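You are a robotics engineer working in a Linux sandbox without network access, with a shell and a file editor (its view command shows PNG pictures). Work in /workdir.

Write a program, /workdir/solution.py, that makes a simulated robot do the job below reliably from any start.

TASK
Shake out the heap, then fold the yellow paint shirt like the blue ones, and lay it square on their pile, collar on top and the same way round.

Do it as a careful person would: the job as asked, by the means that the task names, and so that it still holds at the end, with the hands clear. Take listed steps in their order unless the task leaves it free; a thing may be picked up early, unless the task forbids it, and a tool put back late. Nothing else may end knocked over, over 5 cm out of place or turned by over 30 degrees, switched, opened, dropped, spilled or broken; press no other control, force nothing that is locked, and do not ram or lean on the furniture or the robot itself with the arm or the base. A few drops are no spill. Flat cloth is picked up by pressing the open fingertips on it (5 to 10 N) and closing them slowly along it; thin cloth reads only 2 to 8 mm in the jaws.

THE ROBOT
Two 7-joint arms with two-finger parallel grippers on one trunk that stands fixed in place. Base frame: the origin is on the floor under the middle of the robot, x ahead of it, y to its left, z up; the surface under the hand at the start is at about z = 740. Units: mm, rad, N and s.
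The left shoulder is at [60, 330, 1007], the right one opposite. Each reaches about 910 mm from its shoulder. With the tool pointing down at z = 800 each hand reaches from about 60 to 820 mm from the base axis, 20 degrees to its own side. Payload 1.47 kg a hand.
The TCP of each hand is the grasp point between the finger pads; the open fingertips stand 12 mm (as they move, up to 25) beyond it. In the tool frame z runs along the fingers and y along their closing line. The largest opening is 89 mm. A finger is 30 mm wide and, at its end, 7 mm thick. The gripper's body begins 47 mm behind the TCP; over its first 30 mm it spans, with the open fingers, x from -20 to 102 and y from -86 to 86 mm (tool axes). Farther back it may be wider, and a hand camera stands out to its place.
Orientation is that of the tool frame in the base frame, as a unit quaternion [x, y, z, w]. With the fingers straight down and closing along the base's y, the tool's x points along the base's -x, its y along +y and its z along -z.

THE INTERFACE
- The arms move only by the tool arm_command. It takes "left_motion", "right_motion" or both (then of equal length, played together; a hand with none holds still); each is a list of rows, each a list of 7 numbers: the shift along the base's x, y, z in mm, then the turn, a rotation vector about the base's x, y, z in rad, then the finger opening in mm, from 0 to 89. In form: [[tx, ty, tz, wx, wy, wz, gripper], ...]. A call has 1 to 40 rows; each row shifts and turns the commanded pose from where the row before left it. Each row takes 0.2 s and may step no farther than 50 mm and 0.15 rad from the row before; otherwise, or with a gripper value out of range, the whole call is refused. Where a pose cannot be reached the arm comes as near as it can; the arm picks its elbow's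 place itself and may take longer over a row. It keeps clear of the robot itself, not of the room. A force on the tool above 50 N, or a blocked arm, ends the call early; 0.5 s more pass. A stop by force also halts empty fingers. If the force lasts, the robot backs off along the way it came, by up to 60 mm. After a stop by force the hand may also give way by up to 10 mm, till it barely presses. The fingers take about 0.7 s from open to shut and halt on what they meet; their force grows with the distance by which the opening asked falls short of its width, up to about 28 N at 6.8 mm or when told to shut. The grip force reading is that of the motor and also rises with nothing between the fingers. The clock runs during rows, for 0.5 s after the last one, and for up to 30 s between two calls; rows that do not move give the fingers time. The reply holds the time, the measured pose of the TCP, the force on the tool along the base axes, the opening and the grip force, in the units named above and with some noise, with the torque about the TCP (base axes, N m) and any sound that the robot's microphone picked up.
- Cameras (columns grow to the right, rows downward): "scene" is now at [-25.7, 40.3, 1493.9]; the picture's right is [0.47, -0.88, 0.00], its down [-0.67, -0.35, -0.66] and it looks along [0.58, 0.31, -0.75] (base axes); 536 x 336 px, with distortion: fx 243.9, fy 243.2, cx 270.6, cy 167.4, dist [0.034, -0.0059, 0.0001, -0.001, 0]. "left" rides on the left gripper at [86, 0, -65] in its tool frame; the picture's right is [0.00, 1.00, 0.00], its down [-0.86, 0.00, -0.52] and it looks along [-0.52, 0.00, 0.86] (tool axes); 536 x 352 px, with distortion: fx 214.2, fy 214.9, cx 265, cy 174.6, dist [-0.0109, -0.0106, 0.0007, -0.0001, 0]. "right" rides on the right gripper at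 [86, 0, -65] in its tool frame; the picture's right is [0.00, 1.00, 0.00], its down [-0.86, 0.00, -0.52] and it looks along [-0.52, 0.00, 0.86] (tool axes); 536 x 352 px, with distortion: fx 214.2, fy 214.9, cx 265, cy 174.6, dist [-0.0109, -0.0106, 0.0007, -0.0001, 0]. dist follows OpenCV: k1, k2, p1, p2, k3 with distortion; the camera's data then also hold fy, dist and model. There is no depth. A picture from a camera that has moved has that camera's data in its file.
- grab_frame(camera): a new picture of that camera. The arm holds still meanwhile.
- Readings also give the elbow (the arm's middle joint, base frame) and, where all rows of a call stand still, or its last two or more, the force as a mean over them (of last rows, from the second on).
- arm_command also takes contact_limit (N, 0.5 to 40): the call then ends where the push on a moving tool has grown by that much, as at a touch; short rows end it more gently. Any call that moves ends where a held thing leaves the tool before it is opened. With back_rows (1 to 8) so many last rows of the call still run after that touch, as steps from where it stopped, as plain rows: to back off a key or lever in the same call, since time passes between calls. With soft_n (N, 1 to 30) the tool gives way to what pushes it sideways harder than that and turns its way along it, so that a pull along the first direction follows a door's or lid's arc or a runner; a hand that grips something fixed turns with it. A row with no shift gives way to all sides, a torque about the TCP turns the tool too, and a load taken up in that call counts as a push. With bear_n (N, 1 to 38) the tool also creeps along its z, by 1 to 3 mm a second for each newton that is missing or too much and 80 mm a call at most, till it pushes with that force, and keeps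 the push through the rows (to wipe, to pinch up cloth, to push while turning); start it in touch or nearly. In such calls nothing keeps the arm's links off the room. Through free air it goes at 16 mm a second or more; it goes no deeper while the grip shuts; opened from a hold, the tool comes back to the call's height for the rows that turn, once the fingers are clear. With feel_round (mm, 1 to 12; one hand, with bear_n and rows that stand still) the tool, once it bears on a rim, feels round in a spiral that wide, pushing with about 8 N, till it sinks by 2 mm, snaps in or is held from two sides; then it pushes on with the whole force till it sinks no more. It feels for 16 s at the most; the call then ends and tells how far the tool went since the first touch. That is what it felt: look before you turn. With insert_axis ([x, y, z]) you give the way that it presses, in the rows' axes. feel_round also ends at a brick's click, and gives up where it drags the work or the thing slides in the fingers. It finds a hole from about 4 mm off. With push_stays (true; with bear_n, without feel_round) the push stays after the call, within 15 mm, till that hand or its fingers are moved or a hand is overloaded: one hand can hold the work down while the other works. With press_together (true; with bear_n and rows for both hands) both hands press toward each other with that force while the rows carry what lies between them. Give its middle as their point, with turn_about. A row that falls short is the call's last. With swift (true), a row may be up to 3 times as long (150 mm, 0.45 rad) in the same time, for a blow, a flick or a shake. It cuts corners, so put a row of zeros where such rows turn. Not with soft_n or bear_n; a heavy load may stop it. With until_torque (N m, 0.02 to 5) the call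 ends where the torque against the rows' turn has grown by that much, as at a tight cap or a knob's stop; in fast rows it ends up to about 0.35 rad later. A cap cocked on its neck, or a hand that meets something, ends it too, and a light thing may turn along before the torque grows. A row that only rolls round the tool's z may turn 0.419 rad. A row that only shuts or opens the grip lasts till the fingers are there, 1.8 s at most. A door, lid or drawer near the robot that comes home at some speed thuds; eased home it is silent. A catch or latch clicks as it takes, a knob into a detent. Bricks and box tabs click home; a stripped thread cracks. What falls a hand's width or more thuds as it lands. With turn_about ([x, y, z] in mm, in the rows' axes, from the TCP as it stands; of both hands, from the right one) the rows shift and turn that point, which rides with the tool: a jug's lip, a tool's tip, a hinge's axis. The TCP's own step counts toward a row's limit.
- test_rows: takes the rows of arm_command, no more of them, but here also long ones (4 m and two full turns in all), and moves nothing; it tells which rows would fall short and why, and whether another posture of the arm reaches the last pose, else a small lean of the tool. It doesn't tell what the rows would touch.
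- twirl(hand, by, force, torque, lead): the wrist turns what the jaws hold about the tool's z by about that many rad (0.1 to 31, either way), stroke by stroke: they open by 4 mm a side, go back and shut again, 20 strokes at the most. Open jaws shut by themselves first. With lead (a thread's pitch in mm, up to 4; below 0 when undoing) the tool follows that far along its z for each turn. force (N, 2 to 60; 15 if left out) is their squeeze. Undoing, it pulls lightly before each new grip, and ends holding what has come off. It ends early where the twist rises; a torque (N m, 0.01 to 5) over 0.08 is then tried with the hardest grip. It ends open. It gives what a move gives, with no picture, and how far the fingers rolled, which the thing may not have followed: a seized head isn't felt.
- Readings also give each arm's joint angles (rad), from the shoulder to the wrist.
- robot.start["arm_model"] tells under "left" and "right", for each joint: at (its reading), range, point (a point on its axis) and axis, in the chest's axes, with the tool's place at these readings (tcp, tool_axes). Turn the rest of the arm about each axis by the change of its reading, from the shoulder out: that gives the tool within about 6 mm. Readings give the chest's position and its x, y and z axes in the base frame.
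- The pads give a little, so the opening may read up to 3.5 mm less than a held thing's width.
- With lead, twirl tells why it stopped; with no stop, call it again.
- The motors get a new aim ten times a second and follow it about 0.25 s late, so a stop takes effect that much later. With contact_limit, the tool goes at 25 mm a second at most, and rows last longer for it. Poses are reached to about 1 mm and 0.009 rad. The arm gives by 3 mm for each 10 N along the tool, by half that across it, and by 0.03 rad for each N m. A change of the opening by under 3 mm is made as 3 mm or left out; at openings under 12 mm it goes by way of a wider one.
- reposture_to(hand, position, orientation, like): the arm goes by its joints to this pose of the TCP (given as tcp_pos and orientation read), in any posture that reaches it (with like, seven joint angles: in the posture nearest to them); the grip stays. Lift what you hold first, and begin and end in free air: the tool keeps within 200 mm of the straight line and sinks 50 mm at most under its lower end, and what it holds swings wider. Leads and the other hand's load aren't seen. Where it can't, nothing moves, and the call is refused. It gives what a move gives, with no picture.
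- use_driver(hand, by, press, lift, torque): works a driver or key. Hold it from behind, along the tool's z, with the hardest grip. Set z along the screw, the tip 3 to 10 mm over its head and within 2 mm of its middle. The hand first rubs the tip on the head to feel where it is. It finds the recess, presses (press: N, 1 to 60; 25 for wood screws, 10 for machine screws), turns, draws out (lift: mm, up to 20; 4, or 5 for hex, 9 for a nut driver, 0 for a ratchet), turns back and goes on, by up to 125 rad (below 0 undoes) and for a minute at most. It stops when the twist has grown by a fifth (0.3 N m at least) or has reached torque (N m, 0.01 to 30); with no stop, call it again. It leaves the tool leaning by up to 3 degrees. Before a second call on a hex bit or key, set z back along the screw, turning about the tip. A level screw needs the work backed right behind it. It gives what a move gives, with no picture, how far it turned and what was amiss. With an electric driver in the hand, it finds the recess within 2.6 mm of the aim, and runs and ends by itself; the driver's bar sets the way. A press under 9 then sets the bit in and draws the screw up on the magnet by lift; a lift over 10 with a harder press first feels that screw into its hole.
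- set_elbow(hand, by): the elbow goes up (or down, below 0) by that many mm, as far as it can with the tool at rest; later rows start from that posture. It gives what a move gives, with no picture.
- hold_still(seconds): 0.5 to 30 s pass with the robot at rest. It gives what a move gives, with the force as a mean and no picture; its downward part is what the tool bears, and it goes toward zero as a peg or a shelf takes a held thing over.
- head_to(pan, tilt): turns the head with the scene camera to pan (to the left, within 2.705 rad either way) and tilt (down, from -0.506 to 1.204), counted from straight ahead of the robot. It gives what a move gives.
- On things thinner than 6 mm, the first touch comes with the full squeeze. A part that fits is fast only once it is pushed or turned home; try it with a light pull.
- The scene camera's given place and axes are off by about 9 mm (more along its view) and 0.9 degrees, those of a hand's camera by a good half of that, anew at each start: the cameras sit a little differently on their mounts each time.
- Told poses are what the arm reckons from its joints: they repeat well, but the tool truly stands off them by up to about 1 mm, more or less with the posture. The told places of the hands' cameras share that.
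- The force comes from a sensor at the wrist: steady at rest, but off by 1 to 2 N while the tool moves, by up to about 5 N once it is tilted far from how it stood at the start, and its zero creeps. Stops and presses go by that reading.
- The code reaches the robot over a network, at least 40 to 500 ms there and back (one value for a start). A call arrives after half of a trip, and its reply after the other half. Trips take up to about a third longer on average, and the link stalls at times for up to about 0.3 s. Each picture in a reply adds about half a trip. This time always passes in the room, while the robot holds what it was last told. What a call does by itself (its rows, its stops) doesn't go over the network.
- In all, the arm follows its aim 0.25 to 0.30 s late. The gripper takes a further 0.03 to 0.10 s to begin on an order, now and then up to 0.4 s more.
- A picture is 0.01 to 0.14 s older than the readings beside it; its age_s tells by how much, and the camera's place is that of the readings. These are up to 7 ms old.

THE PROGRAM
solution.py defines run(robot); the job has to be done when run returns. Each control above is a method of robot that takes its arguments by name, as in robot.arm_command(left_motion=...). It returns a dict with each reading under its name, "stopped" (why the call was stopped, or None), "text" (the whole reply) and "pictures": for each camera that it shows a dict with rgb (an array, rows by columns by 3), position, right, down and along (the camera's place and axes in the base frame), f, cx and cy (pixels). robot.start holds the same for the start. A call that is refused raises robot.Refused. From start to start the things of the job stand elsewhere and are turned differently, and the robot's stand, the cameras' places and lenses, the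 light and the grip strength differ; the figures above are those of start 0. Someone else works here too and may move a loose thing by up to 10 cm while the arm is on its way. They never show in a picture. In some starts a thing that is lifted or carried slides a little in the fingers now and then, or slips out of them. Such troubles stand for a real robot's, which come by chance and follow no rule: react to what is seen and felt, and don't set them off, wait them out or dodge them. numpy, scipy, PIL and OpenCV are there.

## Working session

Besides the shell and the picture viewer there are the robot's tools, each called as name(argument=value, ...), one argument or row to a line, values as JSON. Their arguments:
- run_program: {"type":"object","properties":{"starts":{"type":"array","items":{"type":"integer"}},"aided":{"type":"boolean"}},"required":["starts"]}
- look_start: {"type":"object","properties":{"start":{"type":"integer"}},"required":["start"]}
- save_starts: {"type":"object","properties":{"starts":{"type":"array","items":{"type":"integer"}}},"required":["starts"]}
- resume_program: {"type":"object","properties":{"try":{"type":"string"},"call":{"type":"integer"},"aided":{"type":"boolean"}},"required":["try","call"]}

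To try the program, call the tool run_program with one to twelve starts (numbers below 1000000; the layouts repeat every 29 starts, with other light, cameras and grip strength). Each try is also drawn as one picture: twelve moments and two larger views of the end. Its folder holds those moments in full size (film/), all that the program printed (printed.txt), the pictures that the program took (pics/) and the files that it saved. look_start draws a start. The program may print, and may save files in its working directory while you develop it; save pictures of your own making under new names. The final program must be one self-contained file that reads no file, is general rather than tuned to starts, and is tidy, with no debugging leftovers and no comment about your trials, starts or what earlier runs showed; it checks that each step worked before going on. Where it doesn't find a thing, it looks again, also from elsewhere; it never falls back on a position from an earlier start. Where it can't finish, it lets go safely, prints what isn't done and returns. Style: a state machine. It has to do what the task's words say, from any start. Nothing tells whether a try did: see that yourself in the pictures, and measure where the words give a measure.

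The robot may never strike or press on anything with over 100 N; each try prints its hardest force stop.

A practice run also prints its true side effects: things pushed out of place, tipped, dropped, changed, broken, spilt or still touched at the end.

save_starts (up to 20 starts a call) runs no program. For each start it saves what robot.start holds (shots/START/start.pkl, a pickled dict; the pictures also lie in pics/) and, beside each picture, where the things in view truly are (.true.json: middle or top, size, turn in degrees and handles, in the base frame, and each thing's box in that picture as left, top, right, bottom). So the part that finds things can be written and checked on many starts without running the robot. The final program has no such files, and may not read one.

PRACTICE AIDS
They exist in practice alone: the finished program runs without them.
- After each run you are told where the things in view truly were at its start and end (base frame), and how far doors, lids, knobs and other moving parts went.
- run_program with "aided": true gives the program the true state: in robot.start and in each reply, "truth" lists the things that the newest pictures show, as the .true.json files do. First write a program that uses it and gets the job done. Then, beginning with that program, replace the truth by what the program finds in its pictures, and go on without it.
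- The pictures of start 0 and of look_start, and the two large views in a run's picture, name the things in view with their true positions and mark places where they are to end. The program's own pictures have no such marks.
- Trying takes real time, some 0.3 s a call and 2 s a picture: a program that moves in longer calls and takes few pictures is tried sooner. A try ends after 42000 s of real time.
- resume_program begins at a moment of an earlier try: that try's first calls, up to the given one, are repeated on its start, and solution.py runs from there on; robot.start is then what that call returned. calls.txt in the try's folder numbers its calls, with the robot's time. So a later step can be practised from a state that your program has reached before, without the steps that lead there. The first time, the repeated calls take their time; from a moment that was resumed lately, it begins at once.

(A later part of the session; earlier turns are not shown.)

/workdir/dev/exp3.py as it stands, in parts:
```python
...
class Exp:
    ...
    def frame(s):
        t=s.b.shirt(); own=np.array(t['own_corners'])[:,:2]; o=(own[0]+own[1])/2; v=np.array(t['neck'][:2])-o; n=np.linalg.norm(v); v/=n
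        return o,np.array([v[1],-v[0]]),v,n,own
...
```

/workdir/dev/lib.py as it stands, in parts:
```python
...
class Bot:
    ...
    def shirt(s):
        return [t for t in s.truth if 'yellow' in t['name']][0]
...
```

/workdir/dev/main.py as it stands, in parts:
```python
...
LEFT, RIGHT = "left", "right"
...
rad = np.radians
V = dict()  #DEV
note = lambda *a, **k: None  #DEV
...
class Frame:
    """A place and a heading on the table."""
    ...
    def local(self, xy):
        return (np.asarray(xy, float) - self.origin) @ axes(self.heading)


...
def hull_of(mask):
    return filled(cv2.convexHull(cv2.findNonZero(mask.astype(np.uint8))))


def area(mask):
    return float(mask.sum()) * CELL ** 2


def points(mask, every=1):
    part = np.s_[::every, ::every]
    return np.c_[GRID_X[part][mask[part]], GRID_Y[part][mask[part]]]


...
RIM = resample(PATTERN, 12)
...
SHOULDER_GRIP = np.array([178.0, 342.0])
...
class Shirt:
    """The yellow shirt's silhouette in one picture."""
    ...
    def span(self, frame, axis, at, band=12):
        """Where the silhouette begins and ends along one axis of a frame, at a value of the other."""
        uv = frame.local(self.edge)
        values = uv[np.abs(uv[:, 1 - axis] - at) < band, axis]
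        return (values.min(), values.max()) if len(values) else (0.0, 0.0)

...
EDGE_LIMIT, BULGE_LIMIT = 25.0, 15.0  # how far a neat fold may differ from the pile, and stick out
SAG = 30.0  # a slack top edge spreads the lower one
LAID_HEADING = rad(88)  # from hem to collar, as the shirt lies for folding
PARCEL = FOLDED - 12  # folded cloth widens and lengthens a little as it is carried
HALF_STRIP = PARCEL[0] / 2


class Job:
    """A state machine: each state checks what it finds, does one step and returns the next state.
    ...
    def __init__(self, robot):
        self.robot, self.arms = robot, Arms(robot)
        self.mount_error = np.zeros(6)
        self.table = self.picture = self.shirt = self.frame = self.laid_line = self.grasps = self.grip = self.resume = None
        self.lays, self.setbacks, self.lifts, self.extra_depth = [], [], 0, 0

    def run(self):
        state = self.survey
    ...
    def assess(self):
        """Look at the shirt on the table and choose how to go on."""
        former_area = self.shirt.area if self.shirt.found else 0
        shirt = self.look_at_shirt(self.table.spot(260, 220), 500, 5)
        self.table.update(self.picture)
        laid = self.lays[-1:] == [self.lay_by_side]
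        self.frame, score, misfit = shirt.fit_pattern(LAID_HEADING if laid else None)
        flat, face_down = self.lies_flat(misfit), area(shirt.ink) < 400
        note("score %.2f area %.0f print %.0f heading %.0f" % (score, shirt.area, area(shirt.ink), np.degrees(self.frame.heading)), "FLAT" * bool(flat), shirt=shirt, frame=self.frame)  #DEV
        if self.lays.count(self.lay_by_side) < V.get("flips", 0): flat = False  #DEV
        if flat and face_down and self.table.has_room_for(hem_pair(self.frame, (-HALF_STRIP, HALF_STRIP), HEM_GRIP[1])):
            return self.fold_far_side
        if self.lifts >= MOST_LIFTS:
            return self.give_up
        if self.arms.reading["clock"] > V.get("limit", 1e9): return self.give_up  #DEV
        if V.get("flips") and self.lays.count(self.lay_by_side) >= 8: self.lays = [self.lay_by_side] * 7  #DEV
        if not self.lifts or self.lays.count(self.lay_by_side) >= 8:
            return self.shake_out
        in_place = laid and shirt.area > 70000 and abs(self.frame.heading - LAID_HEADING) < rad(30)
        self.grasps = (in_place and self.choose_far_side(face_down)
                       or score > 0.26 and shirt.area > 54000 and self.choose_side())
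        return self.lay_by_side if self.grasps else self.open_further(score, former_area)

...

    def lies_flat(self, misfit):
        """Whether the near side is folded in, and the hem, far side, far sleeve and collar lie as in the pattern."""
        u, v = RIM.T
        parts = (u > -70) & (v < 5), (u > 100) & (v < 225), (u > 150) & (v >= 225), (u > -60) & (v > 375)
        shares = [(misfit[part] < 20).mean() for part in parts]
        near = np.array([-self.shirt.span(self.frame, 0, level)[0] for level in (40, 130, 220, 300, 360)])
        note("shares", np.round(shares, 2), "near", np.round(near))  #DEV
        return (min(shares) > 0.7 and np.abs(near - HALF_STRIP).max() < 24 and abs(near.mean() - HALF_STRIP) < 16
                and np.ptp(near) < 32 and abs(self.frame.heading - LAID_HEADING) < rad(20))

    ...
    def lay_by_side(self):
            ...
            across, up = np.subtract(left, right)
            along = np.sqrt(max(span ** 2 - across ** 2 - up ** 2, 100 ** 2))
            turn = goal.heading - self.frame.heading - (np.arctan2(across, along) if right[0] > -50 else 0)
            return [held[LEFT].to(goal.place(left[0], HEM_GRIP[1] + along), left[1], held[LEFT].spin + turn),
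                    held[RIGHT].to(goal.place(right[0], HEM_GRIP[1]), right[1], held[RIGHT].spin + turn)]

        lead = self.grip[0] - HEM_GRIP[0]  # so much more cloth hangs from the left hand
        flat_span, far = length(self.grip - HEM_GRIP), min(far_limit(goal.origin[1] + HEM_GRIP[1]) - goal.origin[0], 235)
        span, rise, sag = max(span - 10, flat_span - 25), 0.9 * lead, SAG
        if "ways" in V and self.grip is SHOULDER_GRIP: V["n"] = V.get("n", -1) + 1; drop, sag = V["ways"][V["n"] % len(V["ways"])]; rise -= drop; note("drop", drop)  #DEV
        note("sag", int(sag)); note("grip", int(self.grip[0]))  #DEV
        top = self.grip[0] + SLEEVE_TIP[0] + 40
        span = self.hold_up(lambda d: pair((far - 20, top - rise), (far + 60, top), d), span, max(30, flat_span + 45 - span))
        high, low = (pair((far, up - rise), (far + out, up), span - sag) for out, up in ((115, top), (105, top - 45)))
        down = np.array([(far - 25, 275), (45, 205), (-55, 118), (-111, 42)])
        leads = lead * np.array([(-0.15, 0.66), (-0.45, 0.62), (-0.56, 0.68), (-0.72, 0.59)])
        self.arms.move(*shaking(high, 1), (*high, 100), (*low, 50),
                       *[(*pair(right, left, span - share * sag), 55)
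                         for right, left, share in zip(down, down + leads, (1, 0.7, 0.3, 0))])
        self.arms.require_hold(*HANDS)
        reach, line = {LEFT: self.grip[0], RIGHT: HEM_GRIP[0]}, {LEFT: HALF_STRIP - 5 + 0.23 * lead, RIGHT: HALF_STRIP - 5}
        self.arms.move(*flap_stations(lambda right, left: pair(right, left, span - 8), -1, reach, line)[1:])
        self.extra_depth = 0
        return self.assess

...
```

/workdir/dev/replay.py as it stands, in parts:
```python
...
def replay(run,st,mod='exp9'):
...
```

View /workdir/dev/v.png

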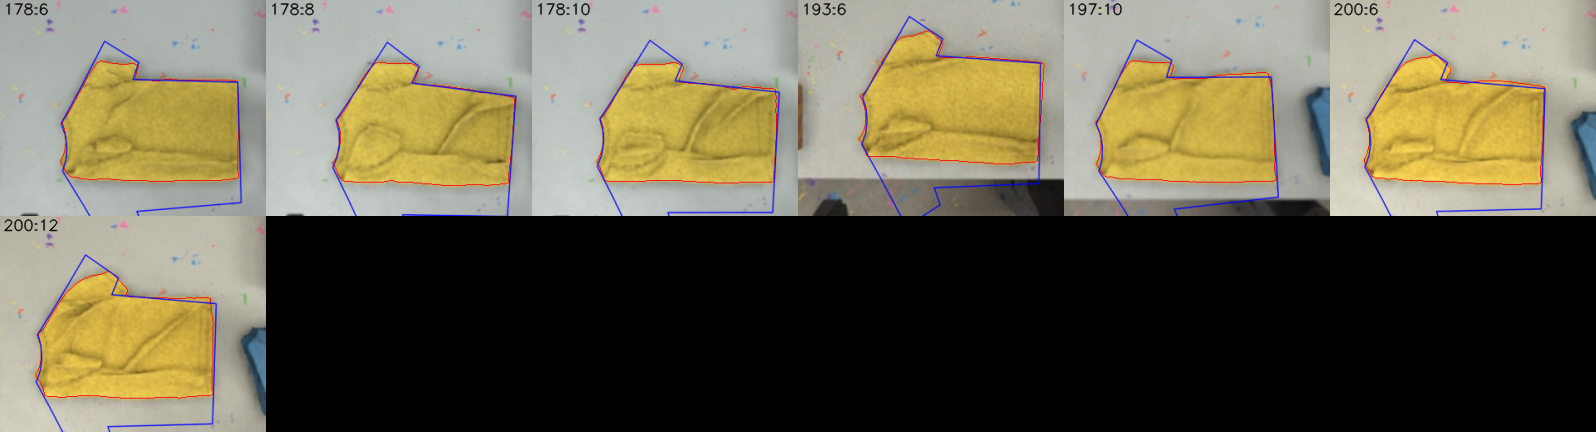

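```bash
cd /workdir/dev && python - <<'E'
import pickle,numpy as np, main as N
R=[]
for c in pickle.load(open('eg.pkl','rb')):
    if 'stacked' not in c: continue
    P=N.Frame(*c['pile']); t=N.Shirt(c['stacked'],N.TABLE+54); o=P.local(t.edge)
    top=o[o[:,1]>o[:,1].max()-45]; l=top[top[:,0]<0]; r=top[top[:,0]>0]
    horns=(l[np.argmax(l[:,1])][0]+r[np.argmax(r[:,1])][0])/2
    R.append([*t.span(P,0,-80,6),*t.span(P,0,70,6),o[:,1].min(),o[:,1].max(),t.span(P,1,-60,5)[0]-t.span(P,1,60,5)[0],horns,P.local(N.points(N.hull_of(t.ink)).mean(0))[0]])
    R[-1].append(c['id'])
X=np.array([r[:-1] for r in R]); print('fold l r | collar l r | vmin vmax | fold slope | horns | print')
for name,sel in (('016',slice(13,None)),('017+',slice(0,13))): print(name,X[sel].mean(0).round(),X[sel].std(0).round())
A=pickle.load(open('st.pkl','rb')); print([(c['id'],int(c['ink'])) for c in A if c['run']=='016' and 0<c['ink']<400])
E
```

```text
fold l r | collar l r | vmin vmax | fold slope | horns | print
016 [ -87.   89.  -85.  101. -122.  112.    0.    6.    9.] [ 4.  4.  8.  5.  3.  7.  5. 11.  9.]
017+ [ -88.   87.  -93.   99. -116.  117.    4.    4.   11.] [ 4.  5. 10.  8.  5.  6.  8.  8.  8.]
[]
```

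```bash
cd /workdir/dev && python - <<'E'
s=open('main.py').read()
def rep(a,b):
    global s
    assert s.count(a)==1,(s.count(a),a); s=s.replace(a,b)
rep('''SAG = 30.0  # a slack top edge spreads the lower one
''','')
rep('''        self.lays, self.setbacks, self.lifts, self.extra_depth = [], [], 0, 0
''','''        self.lays, self.setbacks, self.lifts, self.extra_depth = [], [], 0, 0
        self.print_seen_at = None  # the count of lifts when the laid shirt last showed its print
''')
rep('''        flat, face_down = self.lies_flat(misfit), area(shirt.ink) < 400
''','''        in_place = laid and shirt.area > 70000 and abs(self.frame.heading - LAID_HEADING) < rad(30)
        flat, face_down = self.lies_flat(misfit), self.lies_face_down(in_place)
''')
rep('''        in_place = laid and shirt.area > 70000 and abs(self.frame.heading - LAID_HEADING) < rad(30)
        self.grasps = (in_place''','''        self.grasps = (in_place''')
rep('''    def lies_flat(self, misfit):
        """Whether the near side is folded in, and the hem, far side, far sleeve and collar lie as in the pattern."""
        u, v = RIM.T
        parts = (u > -70) & (v < 5), (u > 100) & (v < 225), (u > 150) & (v >= 225), (u > -60) & (v > 375)
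''','''    def lies_face_down(self, in_place):
        """The folded side may hide the print, so the lays since it last showed count too: each turns the shirt over."""
        print_shows = area(self.shirt.ink) > 30
        if not in_place or print_shows:
            self.print_seen_at = self.lifts if in_place else None
        return not print_shows and (self.print_seen_at is None or (self.lifts - self.print_seen_at) % 2 == 1)

    def lies_flat(self, misfit):
        """Whether the near side is folded in, and the hem, far side, far sleeve and collar lie as in the pattern.

        The sleeve's very tip may be turned under, since it ends inside the folded shirt.
        """
        u, v = RIM.T
        parts = (u > -70) & (v < 5), (u > 100) & (v < 225), (u > 150) & (u < 195) & (v >= 225), (u > -60) & (v > 375)
''')
rep('''np.abs(near - HALF_STRIP).max() < 24 and abs(near.mean() - HALF_STRIP) < 16
                and np.ptp(near) < 32''','''np.abs(near - NEAR_FOLD).max() < 24 and abs(near.mean() - NEAR_FOLD) < 15
                and np.ptp(near) < 32''')
rep('''HALF_STRIP = PARCEL[0] / 2
''','''HALF_STRIP = PARCEL[0] / 2
NEAR_FOLD = HALF_STRIP + 3  # from the shirt's middle to the first fold
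''')
rep('''        span, rise, sag = max(span - 10, flat_span - 25), 0.9 * lead, SAG
        if "ways" in V and self.grip is SHOULDER_GRIP: V["n"] = V.get("n", -1) + 1; drop, sag = V["ways"][V["n"] % len(V["ways"])]; rise -= drop; note("drop", drop)  #DEV
''','''        span, rise = max(span - 10, flat_span - 25), 0.9 * lead
        sag = 5 if self.grip is SHOULDER_GRIP else 30  # a slack top edge spreads the lower one
''')
rep('''{LEFT: HALF_STRIP - 5 + 0.23 * lead, RIGHT: HALF_STRIP - 5}''','''{LEFT: NEAR_FOLD + 16, RIGHT: NEAR_FOLD - 5}''')
open('main.py','w').write(s)
E
cat > st3.py <<'E'
import pickle,numpy as np, main as N, exp11 as O
A=pickle.load(open('st.pkl','rb')); ch=[]
for c in A:
    if c['ink']>30 or c['score']<.3: continue
    sh=N.Shirt(c['pic']); r=[]
    for M in (O,N):
        J=M.Job.__new__(M.Job); J.shirt=sh; J.frame=N.Frame(*c['frame']); r.append(bool(J.lies_flat(c['misfit'])))
    if r[0]!=r[1]: print(c['id'],'%.2f'%c['score'],r,np.round([-sh.span(J.frame,0,l)[0] for l in (40,130,220,300,360)]))
    ch.append(r)
print(np.sum(ch,0),len(ch))
E
python st3.py; cat dry3.py | head -40
```

```text
178:6 0.45 [False, True] [90. 88. 88. 81. 80.]
178:8 0.48 [False, True] [74. 81. 81. 84. 89.]
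178:10 0.45 [False, True] [75. 82. 82. 87. 90.]
193:6 0.50 [False, True] [96. 98. 93. 90. 85.]
197:10 0.44 [False, True] [105. 102.  95.  86.  80.]
200:6 0.46 [False, True] [87. 89. 88. 87. 86.]
211:8 0.50 [True, False] [87. 81. 74. 68. 65.]
211:10 0.52 [True, False] [67. 72. 71. 77. 86.]
[51 55] 141
"""Dry run of the new spreading motions over layouts, on drawn silhouettes."""
import sys; sys.path.insert(0,'/workdir/dev'); import main; sys.modules['solution']=main; main.V['ways']=[(35,5)]
from synth import *
def limit(F):
    plain=F.arm_command
    def cmd(left_motion=None,right_motion=None,**kw):
        if kw.get('contact_limit')==2:
            for l,r in zip(left_motion,right_motion):
                R=plain([l],[r],**kw); F.clock-=.8
                if np.linalg.norm(np.subtract(R['left_tcp_pos'],R['right_tcp_pos']))>F.span: R['stopped']='touch'; break
            return R
        return plain(left_motion,right_motion,**kw)
    F.arm_command=cmd
if __name__=='__main__':
  for st in map(int,sys.argv[1:]):
    F,J=setup(st); limit(F); T=J.table
    g=S.Frame([max(T.front+135,385),T.fold_from-10],np.radians(89)); J.poly=lambda: g.place(FLAP*[1,.9]); J.look([400,400],400); J.shirt=shirt_from(J.poly()); J.lifts=1
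    for up in (0,1):
        J.poly=lambda: g.place(FLAP*[1,.85 if not up else 1]); J.shirt=shirt_from(J.poly()); J.frame=g; F.bad=[];F.gap=1e9; F.span=335
        J.grasps=J.choose_far_side(not up); J.lay_by_side(); J.look([400,400],400); F.report(f'{st} {J.grip}')
```

```bash
cd /workdir/dev && grep -n "print_seen_at\|NEAR_FOLD" main.py | cut -c1-150; timeout 500 python dry3.py 0 1 7 14 26 2>&1 | cut -c1-170 | tail -14
```

```text
756:NEAR_FOLD = HALF_STRIP + 3  # from the shirt's middle to the first fold
771:        self.print_seen_at = None  # the count of lifts when the laid shirt last showed its print
883:            self.print_seen_at = self.lifts if in_place else None
884:        return not print_shows and (self.print_seen_at is None or (self.lifts - self.print_seen_at) % 2 == 1)
896:        return (min(shares) > 0.7 and np.abs(near - NEAR_FOLD).max() < 24 and abs(near.mean() - NEAR_FOLD) < 15
1085:        reach, line = {LEFT: self.grip[0], RIGHT: HEM_GRIP[0]}, {LEFT: NEAR_FOLD + 16, RIGHT: NEAR_FOLD - 5}
0 [222. 312.] clock 23 gap 108(move:4/9:L24R22) {'left': [-0.3, 2.2], 'right': [-2.1, -0.2]}  bad 0
0 [178. 342.] clock 18 gap 137(move:1/11:L24R22) {'left': [-0.3, 1.2], 'right': [-0.7, -0.2]}  bad 0
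1 [222. 312.] clock 23 gap 115(move:3/9:L25R22) {'left': [-0.3, 2.1], 'right': [-2.1, -0.2]}  bad 0
1 [178. 342.] clock 18 gap 136(move:3/4:L24R22) {'left': [-0.3, 1.1], 'right': [-0.7, -0.2]}  bad 0
7 [222. 312.] clock 23 gap 120(move:4/9:L25R22) {'left': [-0.3, 2.2], 'right': [-2.1, -0.1]}  bad 0
7 [178. 342.] clock 18 gap 137(move:3/4:L24R22) {'left': [-0.3, 1.1], 'right': [-0.7, -0.2]}  bad 0
14 [222. 312.] clock 23 gap 128(move:2/11:L31R28) {'left': [-0.3, 2.2], 'right': [-2.1, -0.1]}  bad 0
14 [178. 342.] clock 18 gap 139(move:1/4:L24R22) {'left': [-0.3, 1.1], 'right': [-0.8, -0.1]}  bad 0
26 [222. 312.] clock 23 gap 126(move:2/11:L31R28) {'left': [-0.3, 2.3], 'right': [-2.1, -0.1]}  bad 0
26 [178. 342.] clock 18 gap 136(move:2/11:L32R28) {'left': [-0.3, 1.1], 'right': [-0.8, -0.1]}  bad 0
```

```bash
cd /workdir/dev && sed -n '/__main__/,$p' synth.py | head -40; sed -n 1,50p slip.py | cut -c1-200; cat strip.py
```

```text
if __name__=='__main__':
    for st in map(int,sys.argv[1:]):
        F,J=setup(st); g=S.Frame([max(J.table.front+135,385),J.table.fold_from-10],np.radians(89))
        J.poly=lambda: g.place(FLAP); J.look([400,400],400); F.bad=[]; F.gap=1e9; J.shirt=shirt_from(J.poly()); J.lifts=1
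        nxt=J.assess(); nxt=nxt()
        J.poly=lambda: J.frame.place(STRIP); nxt=nxt()
        J.poly=lambda: J.frame.place(PARCEL); nxt=nxt()
        J.look(J.table.pile.origin,380); F.report(f'{st} {nxt.__name__}')
"""Dry run of set_down from the high poses, and far-fold room over all layouts."""
from synth import *
bad=[]
for st in range(29):
    F,J=setup(st); T=J.table
    for dx in (-25,0,20):
        for dy in (-25,0,20):
            f=S.Frame([max(T.front+135,385)+dx,T.fold_from-8+dy],np.radians(88))
            g=[S.plan_grasp(h,f.place(p),f.heading,-f.u) for h,p in (('left',S.SLEEVE_GRIP),('right',S.HEM_GRIP))]
            if not J.usable(g): bad.append((st,dx,dy,[bool(T.has_room(x)) for x in g]))
print(bad)
for st in (14,24,9,26):
  for keep in ('left','right'):
    F,J=setup(st); T=J.table; J.look([400,400],400); y=T.fold_from+35; x=min(S.far_limit(y),620)
    L,R=J.arms.pose['left'],J.arms.pose['right']
    J.arms.move((L.to([x+80,y+280],515,spin=1.3,opening=0 if keep=='left' else 30),R.to([x,y],425,spin=1.3,opening=0 if keep=='right' else 30),100))
    F.bad=[];F.gap=1e9; J.set_down(); J.look([450,400],500); F.report(f'{st} {keep}')
s=[l for l in open('/workdir/dev/main.py') if not l.rstrip().endswith('#DEV')]
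open('/workdir/solution.py','w').write(''.join(s)); print(len(s),'lines')
```

```bash
cd /workdir/dev && timeout 400 python synth.py 0 7 14 26 2>&1 | cut -c1-170 | tail -6; python strip.py; cp main.py exp12.py; cp ../solution.py sol019.py; cd .. && awk 'length>125' solution.py | wc -l; grep -n "DEV\|V\.get\|note(\|SAG" solution.py; python -c "import solution" && python -m pyflakes solution.py 2>&1 | head
```

```text
0 inspect clock 49 gap 14(pinch:4/5:L24R22) {'left': [-0.2, 2.2], 'right': [-2.1, 1.9]} [array([452., 198., 810.]), array([314., 201., 811.])] bad 0
7 inspect clock 49 gap 14(pinch:4/5:L24R22) {'left': [-0.4, 2.2], 'right': [-2.1, 1.8]} [array([452., 234., 810.]), array([314., 237., 811.])] bad 0
14 inspect clock 49 gap 14(pinch:4/6:L24R22) {'left': [-0.5, 2.2], 'right': [-2.1, 1.8]} [array([452., 266., 878.]), array([314., 269., 879.])] bad 0
26 inspect clock 49 gap 13(stack:3/25:L24R22) {'left': [-0.5, 2.5], 'right': [-2.1, 1.8]} [array([ 447.,  284., 1057.]), array([ 428.,  153., 1055.])] bad 0
1214 lines
0
python3.13: No module named pyflakes
```

```bash
cd /workdir/dev && timeout 500 python - <<'E'
import replay
for st in (118,127):
    S,J,log=replay.replay('016',st,'main'); print(st,[x for e in log for x in e['states']][:16])
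E
```

```text
118 ['survey', 'shake_out', 'shake', 'lay_by_ends', 'lay_by_side', 'lay_by_side', 'fold_far_side', 'fold_in_half', 'stack', 'hanging', 'laid', 'inspect']
127 ['survey', 'shake_out', 'shake', 'lay_by_ends', 'lay_by_side', 'lay_by_side', 'lay_by_side', 'fold_far_side', 'fold_in_half', 'stack', 'hanging', 'laid', 'inspect', 'start_over', 'shake_out', 'pick_up']
```

run_program(
  starts=[237,239,240,241,246,247,248,249,252,253,256,258],
)

```text
start 237: the program ran to its end; ended at 271 s after 89 calls; force stops 0; side effects: none; picture: runs/019_start237/film.png
truly, at the start (base frame, mm): yellow paint shirt middle [522.0, 411.0, 772.0], its own corners (two of the hem, then the upper outer ends) [[601.0, 416.0, 741.0], [529.0, 407.0, 741.0], [472.0, 509.0, 741.0], [577.0, 334.0, 741.0]], the middle of its top edge [438.0, 433.0, 745.0], 20% lying open; folded paint shirt middle [407.0, 17.0, 771.0], turned -84.0 degrees; folded paint shirt middle [419.0, 26.0, 750.0], turned -87.0 degrees; shirt basket middle [740.0, -5.0, 782.0], turned -180.0 degrees; thin pin middle [336.0, 835.0, 774.0], turned 90.0 degrees; thick pin middle [375.0, 836.0, 774.0], turned 90.0 degrees; thick pin middle [414.0, 835.0, 774.0], turned 90.0 degrees
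truly, at the end (base frame, mm): yellow paint shirt middle [404.0, 10.0, 796.0], its own corners (two of the hem, then the upper outer ends) [[477.0, 81.0, 793.0], [473.0, -40.0, 790.0], [467.0, 46.0, 798.0], [443.0, -13.0, 793.0]], the middle of its top edge [524.0, 13.0, 782.0], 29% lying open; folded paint shirt middle [407.0, 17.0, 771.0], turned -84.0 degrees; folded paint shirt middle [419.0, 26.0, 750.0], turned -87.0 degrees
lay_by_ends broke off: stopped in row 4 (right hand): the held thing left the tool; the commanded pose is now the
On the pile: 190 x 231 mm, edges within 18 mm, 5 mm sticking out.
Done.

start 239: the program ran to its end; ended at 202 s after 74 calls; force stops 0; side effects: none; picture: runs/019_start239/film.png
truly, at the start (base frame, mm): yellow paint shirt middle [478.0, 429.0, 772.0], its own corners (two of the hem, then the upper outer ends) [[399.0, 425.0, 741.0], [471.0, 433.0, 741.0], [527.0, 331.0, 741.0], [423.0, 506.0, 741.0]], the middle of its top edge [562.0, 407.0, 745.0], 20% lying open; folded paint shirt middle [361.0, 88.0, 771.0], turned -92.0 degrees; folded paint shirt middle [371.0, 89.0, 750.0], turned -95.0 degrees; shirt basket middle [695.0, 27.0, 782.0], turned 179.0 degrees; thick pin middle [364.0, 835.0, 774.0], turned 90.0 degrees; thin pin middle [286.0, 835.0, 774.0], turned 90.0 degrees; thick pin middle [325.0, 836.0, 774.0], turned 90.0 degrees
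truly, at the end (base frame, mm): yellow paint shirt middle [347.0, 89.0, 798.0], its own corners (two of the hem, then the upper outer ends) [[411.0, 116.0, 783.0], [397.0, 31.0, 783.0], [407.0, 95.0, 798.0], [376.0, 81.0, 789.0]], the middle of its top edge [473.0, 97.0, 783.0], 29% lying open; folded paint shirt middle [361.0, 88.0, 771.0], turned -92.0 degrees; folded paint shirt middle [371.0, 89.0, 750.0], turned -95.0 degrees
On the pile: 183 x 233 mm, edges within 6 mm, 4 mm sticking out.
Done.

start 240: the program ran to its end; ended at 157 s after 56 calls; force stops 0; side effects: none; picture: runs/019_start240/film.png
truly, at the start (base frame, mm): yellow paint shirt middle [522.0, 411.0, 772.0], its own corners (two of the hem, then the upper outer ends) [[601.0, 415.0, 741.0], [529.0, 407.0, 741.0], [473.0, 509.0, 741.0], [577.0, 334.0, 741.0]], the middle of its top edge [438.0, 433.0, 745.0], 20% lying open; folded paint shirt middle [397.0, 61.0, 771.0], turned -85.0 degrees; folded paint shirt middle [409.0, 69.0, 750.0], turned -87.0 degrees; shirt basket middle [742.0, 0.0, 782.0], turned -179.0 degrees; thick pin middle [414.0, 835.0, 774.0], turned 90.0 degrees; thick pin middle [375.0, 836.0, 774.0], turned 90.0 degrees; thin pin middle [336.0, 835.0, 774.0], turned 90.0 degrees
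truly, at the end (base frame, mm): yellow paint shirt middle [378.0, 68.0, 800.0], its own corners (two of the hem, then the upper outer ends) [[464.0, 158.0, 783.0], [431.0, 40.0, 783.0], [420.0, 59.0, 804.0], [391.0, 51.0, 802.0]], the middle of its top edge [495.0, 87.0, 783.0], 28% lying open; folded paint shirt middle [397.0, 61.0, 771.0], turned -85.0 degrees; folded paint shirt middle [409.0, 69.0, 750.0], turned -87.0 degrees
stack broke off: stopped in row 5 (left hand): the arm was blocked (arm near the other arm); the commanded 
On the pile: 180 x 226 mm, edges within 8 mm, 2 mm sticking out.
Done.

start 241: the program ran to its end; ended at 792 s after 252 calls; force stops 0; side effects: none; picture: runs/019_start241/film.png
truly, at the start (base frame, mm): yellow paint shirt middle [622.0, 361.0, 772.0], its own corners (two of the hem, then the upper outer ends) [[701.0, 366.0, 741.0], [629.0, 357.0, 741.0], [572.0, 459.0, 741.0], [677.0, 284.0, 741.0]], the middle of its top edge [538.0, 383.0, 745.0], 20% lying open; folded paint shirt middle [513.0, -38.0, 771.0], turned -98.0 degrees; folded paint shirt middle [523.0, -41.0, 750.0], turned -101.0 degrees; thin pin middle [436.0, 785.0, 774.0], turned 90.0 degrees; thick pin middle [475.0, 786.0, 774.0], turned 90.0 degrees; thick pin middle [514.0, 785.0, 774.0], turned 90.0 degrees
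truly, at the end (base frame, mm): yellow paint shirt middle [501.0, -39.0, 799.0], its own corners (two of the hem, then the upper outer ends) [[585.0, 24.0, 784.0], [561.0, -101.0, 792.0], [554.0, -53.0, 805.0], [515.0, -24.0, 799.0]], the middle of its top edge [618.0, -33.0, 783.0], 28% lying open; folded paint shirt middle [510.0, -37.0, 771.0], turned -99.0 degrees; folded paint shirt middle [519.0, -40.0, 750.0], turned -101.0 degrees
On the pile: 220 x 242 mm, edges within 29 mm, 11 mm sticking out.
On the pile: 187 x 234 mm, edges within 6 mm, 7 mm sticking out.
Done.

start 246: the program ran to its end; ended at 1149 s after 361 calls; force stops 0; side effects: none; picture: runs/019_start246/film.png
truly, at the start (base frame, mm): yellow paint shirt middle [522.0, 411.0, 772.0], its own corners (two of the hem, then the upper outer ends) [[601.0, 415.0, 741.0], [529.0, 407.0, 741.0], [473.0, 509.0, 741.0], [577.0, 334.0, 741.0]], the middle of its top edge [438.0, 433.0, 745.0], 20% lying open; folded paint shirt middle [425.0, 120.0, 771.0], turned -92.0 degrees; folded paint shirt middle [435.0, 121.0, 750.0], turned -95.0 degrees; shirt basket middle [741.0, 11.0, 782.0], turned -180.0 degrees
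truly, at the end (base frame, mm): yellow paint shirt middle [454.0, 471.0, 753.0], its own corners (two of the hem, then the upper outer ends) [[533.0, 388.0, 747.0], [290.0, 270.0, 751.0], [390.0, 461.0, 768.0], [501.0, 697.0, 753.0]], the middle of its top edge [528.0, 543.0, 768.0], 36% lying open; folded paint shirt middle [425.0, 120.0, 771.0], turned -92.0 degrees; folded paint shirt middle [435.0, 121.0, 750.0], turned -95.0 degrees
lay_by_side broke off: the cloth is not in the right hand
lay_by_side broke off: stopped in row 4 (right hand): the held thing left the tool; the commanded pose is now the
Not done: the yellow shirt does not lie neatly folded and square on the pile.

start 247: the program ran to its end; ended at 161 s after 55 calls; force stops 0; side effects: none; picture: runs/019_start247/film.png
truly, at the start (base frame, mm): yellow paint shirt middle [522.0, 411.0, 772.0], its own corners (two of the hem, then the upper outer ends) [[601.0, 416.0, 741.0], [529.0, 407.0, 741.0], [472.0, 509.0, 741.0], [577.0, 334.0, 741.0]], the middle of its top edge [438.0, 433.0, 745.0], 20% lying open; folded paint shirt middle [422.0, 42.0, 771.0], turned -87.0 degrees; folded paint shirt middle [434.0, 48.0, 750.0], turned -89.0 degrees; shirt basket middle [740.0, -5.0, 782.0], turned -180.0 degrees
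truly, at the end (base frame, mm): yellow paint shirt middle [406.0, 47.0, 795.0], its own corners (two of the hem, then the upper outer ends) [[486.0, 98.0, 783.0], [475.0, 21.0, 797.0], [468.0, 76.0, 804.0], [423.0, 23.0, 794.0]], the middle of its top edge [523.0, 58.0, 783.0], 29% lying open; folded paint shirt middle [422.0, 42.0, 771.0], turned -87.0 degrees; folded paint shirt middle [434.0, 48.0, 750.0], turned -89.0 degrees
On the pile: 186 x 226 mm, edges within 6 mm, 5 mm sticking out.
Done.

start 248: the program ran to its end; ended at 674 s after 208 calls; force stops 0; side effects: none; picture: runs/019_start248/film.png
truly, at the start (base frame, mm): yellow paint shirt middle [572.0, 311.0, 772.0], its own corners (two of the hem, then the upper outer ends) [[651.0, 315.0, 741.0], [579.0, 307.0, 741.0], [523.0, 409.0, 741.0], [627.0, 234.0, 741.0]], the middle of its top edge [488.0, 333.0, 745.0], 20% lying open; folded paint shirt middle [457.0, -79.0, 771.0], turned -80.0 degrees; folded paint shirt middle [467.0, -67.0, 750.0], turned -82.0 degrees; thin pin middle [386.0, 735.0, 774.0], turned 90.0 degrees; thick pin middle [425.0, 736.0, 774.0], turned 90.0 degrees; thick pin middle [464.0, 735.0, 774.0], turned 90.0 degrees; thin pin middle [465.0, 776.0, 774.0], turned 90.0 degrees; thick pin middle [385.0, 776.0, 774.0], turned 90.0 degrees; thin pin middle [505.0, 776.0, 774.0], turned 90.0 degrees; pin block middle [445.0, 755.0, 753.0], turned -90.0 degrees; guide peg middle [424.0, 775.0, 765.0], turned 90.0 degrees
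truly, at the end (base frame, mm): yellow paint shirt middle [454.0, -77.0, 796.0], its own corners (two of the hem, then the upper outer ends) [[540.0, 20.0, 784.0], [524.0, -139.0, 783.0], [474.0, -91.0, 810.0], [504.0, -59.0, 793.0]], the middle of its top edge [567.0, -51.0, 783.0], 31% lying open; folded paint shirt middle [457.0, -79.0, 771.0], turned -80.0 degrees; folded paint shirt middle [467.0, -67.0, 750.0], turned -82.0 degrees
On the pile: 171 x 227 mm, edges within 10 mm, 12 mm sticking out.
On the pile: 207 x 230 mm, edges within 14 mm, 5 mm sticking out.
Done.

start 249: the program ran to its end; ended at 777 s after 245 calls; force stops 0; side effects: none; picture: runs/019_start249/film.png
truly, at the start (base frame, mm): yellow paint shirt middle [478.0, 429.0, 772.0], its own corners (two of the hem, then the upper outer ends) [[399.0, 425.0, 741.0], [471.0, 433.0, 741.0], [527.0, 331.0, 741.0], [423.0, 506.0, 741.0]], the middle of its top edge [562.0, 407.0, 745.0], 20% lying open; folded paint shirt middle [360.0, 92.0, 771.0], turned -81.0 degrees; folded paint shirt middle [371.0, 103.0, 750.0], turned -84.0 degrees; shirt basket middle [686.0, 5.0, 782.0], turned -180.0 degrees
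truly, at the end (base frame, mm): yellow paint shirt middle [354.0, 101.0, 797.0], its own corners (two of the hem, then the upper outer ends) [[438.0, 189.0, 787.0], [447.0, 44.0, 791.0], [384.0, 110.0, 798.0], [375.0, 169.0, 806.0]], the middle of its top edge [458.0, 135.0, 784.0], 27% lying open; folded paint shirt middle [357.0, 92.0, 771.0], turned -80.0 degrees; folded paint shirt middle [368.0, 104.0, 750.0], turned -83.0 degrees
On the pile: 187 x 225 mm, edges within 24 mm, 14 mm sticking out.
On the pile: 187 x 220 mm, edges within 9 mm, 6 mm sticking out.
Done.

start 252: the program ran to its end; ended at 196 s after 73 calls; force stops 0; side effects: none; picture: runs/019_start252/film.png
truly, at the start (base frame, mm): yellow paint shirt middle [528.0, 379.0, 772.0], its own corners (two of the hem, then the upper outer ends) [[449.0, 375.0, 741.0], [521.0, 383.0, 741.0], [577.0, 281.0, 741.0], [473.0, 456.0, 741.0]], the middle of its top edge [612.0, 357.0, 745.0], 20% lying open; folded paint shirt middle [412.0, -4.0, 771.0], turned -86.0 degrees; folded paint shirt middle [424.0, 2.0, 750.0], turned -89.0 degrees; thin pin middle [336.0, 785.0, 774.0], turned 90.0 degrees; thick pin middle [375.0, 786.0, 774.0], turned 90.0 degrees; thick pin middle [414.0, 785.0, 774.0], turned 90.0 degrees; thin pin middle [415.0, 826.0, 774.0], turned 90.0 degrees; thin pin middle [455.0, 826.0, 774.0], turned 90.0 degrees; thick pin middle [335.0, 826.0, 774.0], turned 90.0 degrees; pin block middle [395.0, 805.0, 753.0], turned -90.0 degrees; guide peg middle [374.0, 825.0, 765.0], turned 90.0 degrees
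truly, at the end (base frame, mm): yellow paint shirt middle [401.0, -1.0, 797.0], its own corners (two of the hem, then the upper outer ends) [[486.0, 48.0, 783.0], [478.0, -68.0, 786.0], [453.0, -1.0, 798.0], [421.0, -17.0, 786.0]], the middle of its top edge [519.0, 18.0, 783.0], 28% lying open; folded paint shirt middle [412.0, -4.0, 771.0], turned -86.0 degrees; folded paint shirt middle [424.0, 2.0, 750.0], turned -89.0 degrees
On the pile: 186 x 222 mm, edges within 3 mm, 4 mm sticking out.
Done.

start 253: the program ran to its end; ended at 230 s after 79 calls; force stops 0; side effects: none; picture: runs/019_start253/film.png
truly, at the start (base frame, mm): yellow paint shirt middle [578.0, 379.0, 772.0], its own corners (two of the hem, then the upper outer ends) [[499.0, 375.0, 741.0], [571.0, 383.0, 741.0], [627.0, 281.0, 741.0], [523.0, 456.0, 741.0]], the middle of its top edge [662.0, 357.0, 745.0], 20% lying open; folded paint shirt middle [477.0, -24.0, 771.0], turned -87.0 degrees; folded paint shirt middle [489.0, -18.0, 750.0], turned -89.0 degrees; thin pin middle [386.0, 785.0, 774.0], turned 90.0 degrees; thick pin middle [425.0, 786.0, 774.0], turned 90.0 degrees; thick pin middle [464.0, 785.0, 774.0], turned 90.0 degrees; thick pin middle [385.0, 826.0, 774.0], turned 90.0 degrees; thin pin middle [465.0, 826.0, 774.0], turned 90.0 degrees; guide peg middle [424.0, 825.0, 765.0], turned 90.0 degrees; pin block middle [445.0, 805.0, 753.0], turned -90.0 degrees; thin pin middle [505.0, 826.0, 774.0], turned 90.0 degrees
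truly, at the end (base frame, mm): yellow paint shirt middle [461.0, -21.0, 797.0], its own corners (two of the hem, then the upper outer ends) [[530.0, 38.0, 783.0], [520.0, -131.0, 795.0], [498.0, -22.0, 805.0], [499.0, -69.0, 795.0]], the middle of its top edge [581.0, -9.0, 783.0], 29% lying open; folded paint shirt middle [474.0, -24.0, 771.0], turned -86.0 degrees; folded paint shirt middle [486.0, -18.0, 750.0], turned -89.0 degrees
On the pile: 194 x 237 mm, edges within 17 mm, 9 mm sticking out.
Done.

start 256: the program ran to its end; ended at 272 s after 91 calls; force stops 0; side effects: none; picture: runs/019_start256/film.png
truly, at the start (base frame, mm): yellow paint shirt middle [478.0, 329.0, 772.0], its own corners (two of the hem, then the upper outer ends) [[399.0, 325.0, 741.0], [471.0, 333.0, 741.0], [527.0, 231.0, 741.0], [423.0, 406.0, 741.0]], the middle of its top edge [562.0, 307.0, 745.0], 20% lying open; folded paint shirt middle [355.0, -112.0, 771.0], turned -88.0 degrees; folded paint shirt middle [365.0, -107.0, 750.0], turned -91.0 degrees; thin pin middle [286.0, 735.0, 774.0], turned 90.0 degrees; thick pin middle [364.0, 735.0, 774.0], turned 90.0 degrees; thick pin middle [325.0, 736.0, 774.0], turned 90.0 degrees; thin pin middle [365.0, 776.0, 774.0], turned 90.0 degrees; thin pin middle [405.0, 776.0, 774.0], turned 90.0 degrees; thick pin middle [285.0, 776.0, 774.0], turned 90.0 degrees; guide peg middle [324.0, 775.0, 765.0], turned 90.0 degrees; pin block middle [345.0, 755.0, 753.0], turned -90.0 degrees
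truly, at the end (base frame, mm): yellow paint shirt middle [352.0, -113.0, 797.0], its own corners (two of the hem, then the upper outer ends) [[418.0, -41.0, 785.0], [389.0, -176.0, 784.0], [399.0, -133.0, 797.0], [404.0, -40.0, 800.0]], the middle of its top edge [476.0, -107.0, 776.0], 31% lying open; folded paint shirt middle [355.0, -112.0, 771.0], turned -88.0 degrees; folded paint shirt middle [365.0, -107.0, 750.0], turned -91.0 degrees
On the pile: 202 x 243 mm, edges within 16 mm, 5 mm sticking out.
Done.

start 258: the program ran to its end; ended at 194 s after 67 calls; force stops 0; side effects: none; picture: runs/019_start258/film.png
truly, at the start (base frame, mm): yellow paint shirt middle [472.0, 411.0, 772.0], its own corners (two of the hem, then the upper outer ends) [[551.0, 416.0, 741.0], [479.0, 407.0, 741.0], [422.0, 509.0, 741.0], [527.0, 334.0, 741.0]], the middle of its top edge [388.0, 433.0, 745.0], 20% lying open; folded paint shirt middle [369.0, 85.0, 771.0], turned -72.0 degrees; folded paint shirt middle [378.0, 96.0, 750.0], turned -74.0 degrees; thin pin middle [286.0, 835.0, 774.0], turned 90.0 degrees; thick pin middle [325.0, 836.0, 774.0], turned 90.0 degrees; thick pin middle [364.0, 835.0, 774.0], turned 90.0 degrees; shirt basket middle [697.0, 10.0, 782.0], turned 179.0 degrees
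truly, at the end (base frame, mm): yellow paint shirt middle [366.0, 92.0, 796.0], its own corners (two of the hem, then the upper outer ends) [[412.0, 200.0, 764.0], [449.0, 65.0, 784.0], [407.0, 144.0, 808.0], [365.0, 152.0, 795.0]], the middle of its top edge [472.0, 127.0, 783.0], 29% lying open; folded paint shirt middle [369.0, 85.0, 771.0], turned -72.0 degrees; folded paint shirt middle [378.0, 96.0, 750.0], turned -74.0 degrees
On the pile: 186 x 219 mm, edges within 16 mm, 11 mm sticking out.
Done.
```

```bash
cd /workdir/dev; cat endv.py; ls ../runs/019_start258 ../runs/019_start258/film
```

```text
"""Last picture of unaided tries in the frame of the true pile: args RUN:start:x:y:yaw"""
from pileview import *
ims=[]
for a in sys.argv[1:]:
    run,st,x,y,yaw=a.split(':'); d=f'/workdir/runs/{run}_start{st}'; fs=sorted(glob.glob(d+'/pics/*left.png')); P=[load_pic(f) for f in fs[:2]+fs[-1:]]
    e=find_mount_error(P[:2],find_front_edge(P[1])); F=Frame([float(x),float(y)],rad(float(yaw)+90)); p=remounted(P[2],e)
    im=rect(p,F,54,R=150,sc=1.0); cv2.putText(im,st,(3,15),0,.5,(0,0,0)); ims.append(im)
    sh=Shirt(p,TABLE+54); b=sh.box(F.heading); o=F.local(sh.edge)
    print(st,'%.0f x %.0f bulge %.0f'%b[1:4],'edges',np.r_[o.min(0)+FOLDED/2,o.max(0)-FOLDED/2].round().astype(int),'askew %.0f'%np.degrees(b.frame.heading-F.heading))
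n=5; ims+=[ims[0]*0]*(-len(ims)%n); cv2.imwrite('/workdir/dev/v.png',np.vstack([np.hstack(ims[i:i+n]) for i in range(0,len(ims),n)]))
../runs/019_start258:
calls.txt
film
film.png
pics
printed.txt
solution.py

../runs/019_start258/film:
00_0s.png
01_16s.png
02_41s.png
03_58s.png
04_71s.png
05_83s.png
06_103s.png
07_117s.png
08_133s.png
09_149s.png
10_179s.png
11_194s.png
```

```bash
cd /workdir/dev && python endv.py 019:237:407:17:-84 019:239:361:88:-92 019:240:397:61:-85 019:241:510:-37:-99 019:247:422:42:-87 019:248:457:-79:-80 019:249:357:92:-80 019:252:412:-4:-86 019:253:474:-24:-86 019:256:355:-112:-88 019:258:369:85:-72
```

```text
237 190 x 231 bulge 5 edges [ 6  2 20  8] askew -5
239 183 x 233 bulge 4 edges [ 2 -4  2  4] askew -2
240 180 x 226 bulge 2 edges [ -7  -8 -14  -8] askew -1
241 187 x 234 bulge 7 edges [-3  2  6 10] askew 3
247 186 x 226 bulge 5 edges [-7 -6  0 -7] askew -2
248 207 x 230 bulge 5 edges [-14   4  13   8] askew 0
249 187 x 220 bulge 6 edges [-11   9  -2   1] askew -0
252 186 x 222 bulge 4 edges [-7 -1 -1 -3] askew -4
253 194 x 237 bulge 9 edges [-11  -3  14   4] askew -5
256 202 x 243 bulge 5 edges [-3 -3 19 16] askew -3
258 186 x 219 bulge 11 edges [-19  11  -1   5] askew 2
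```

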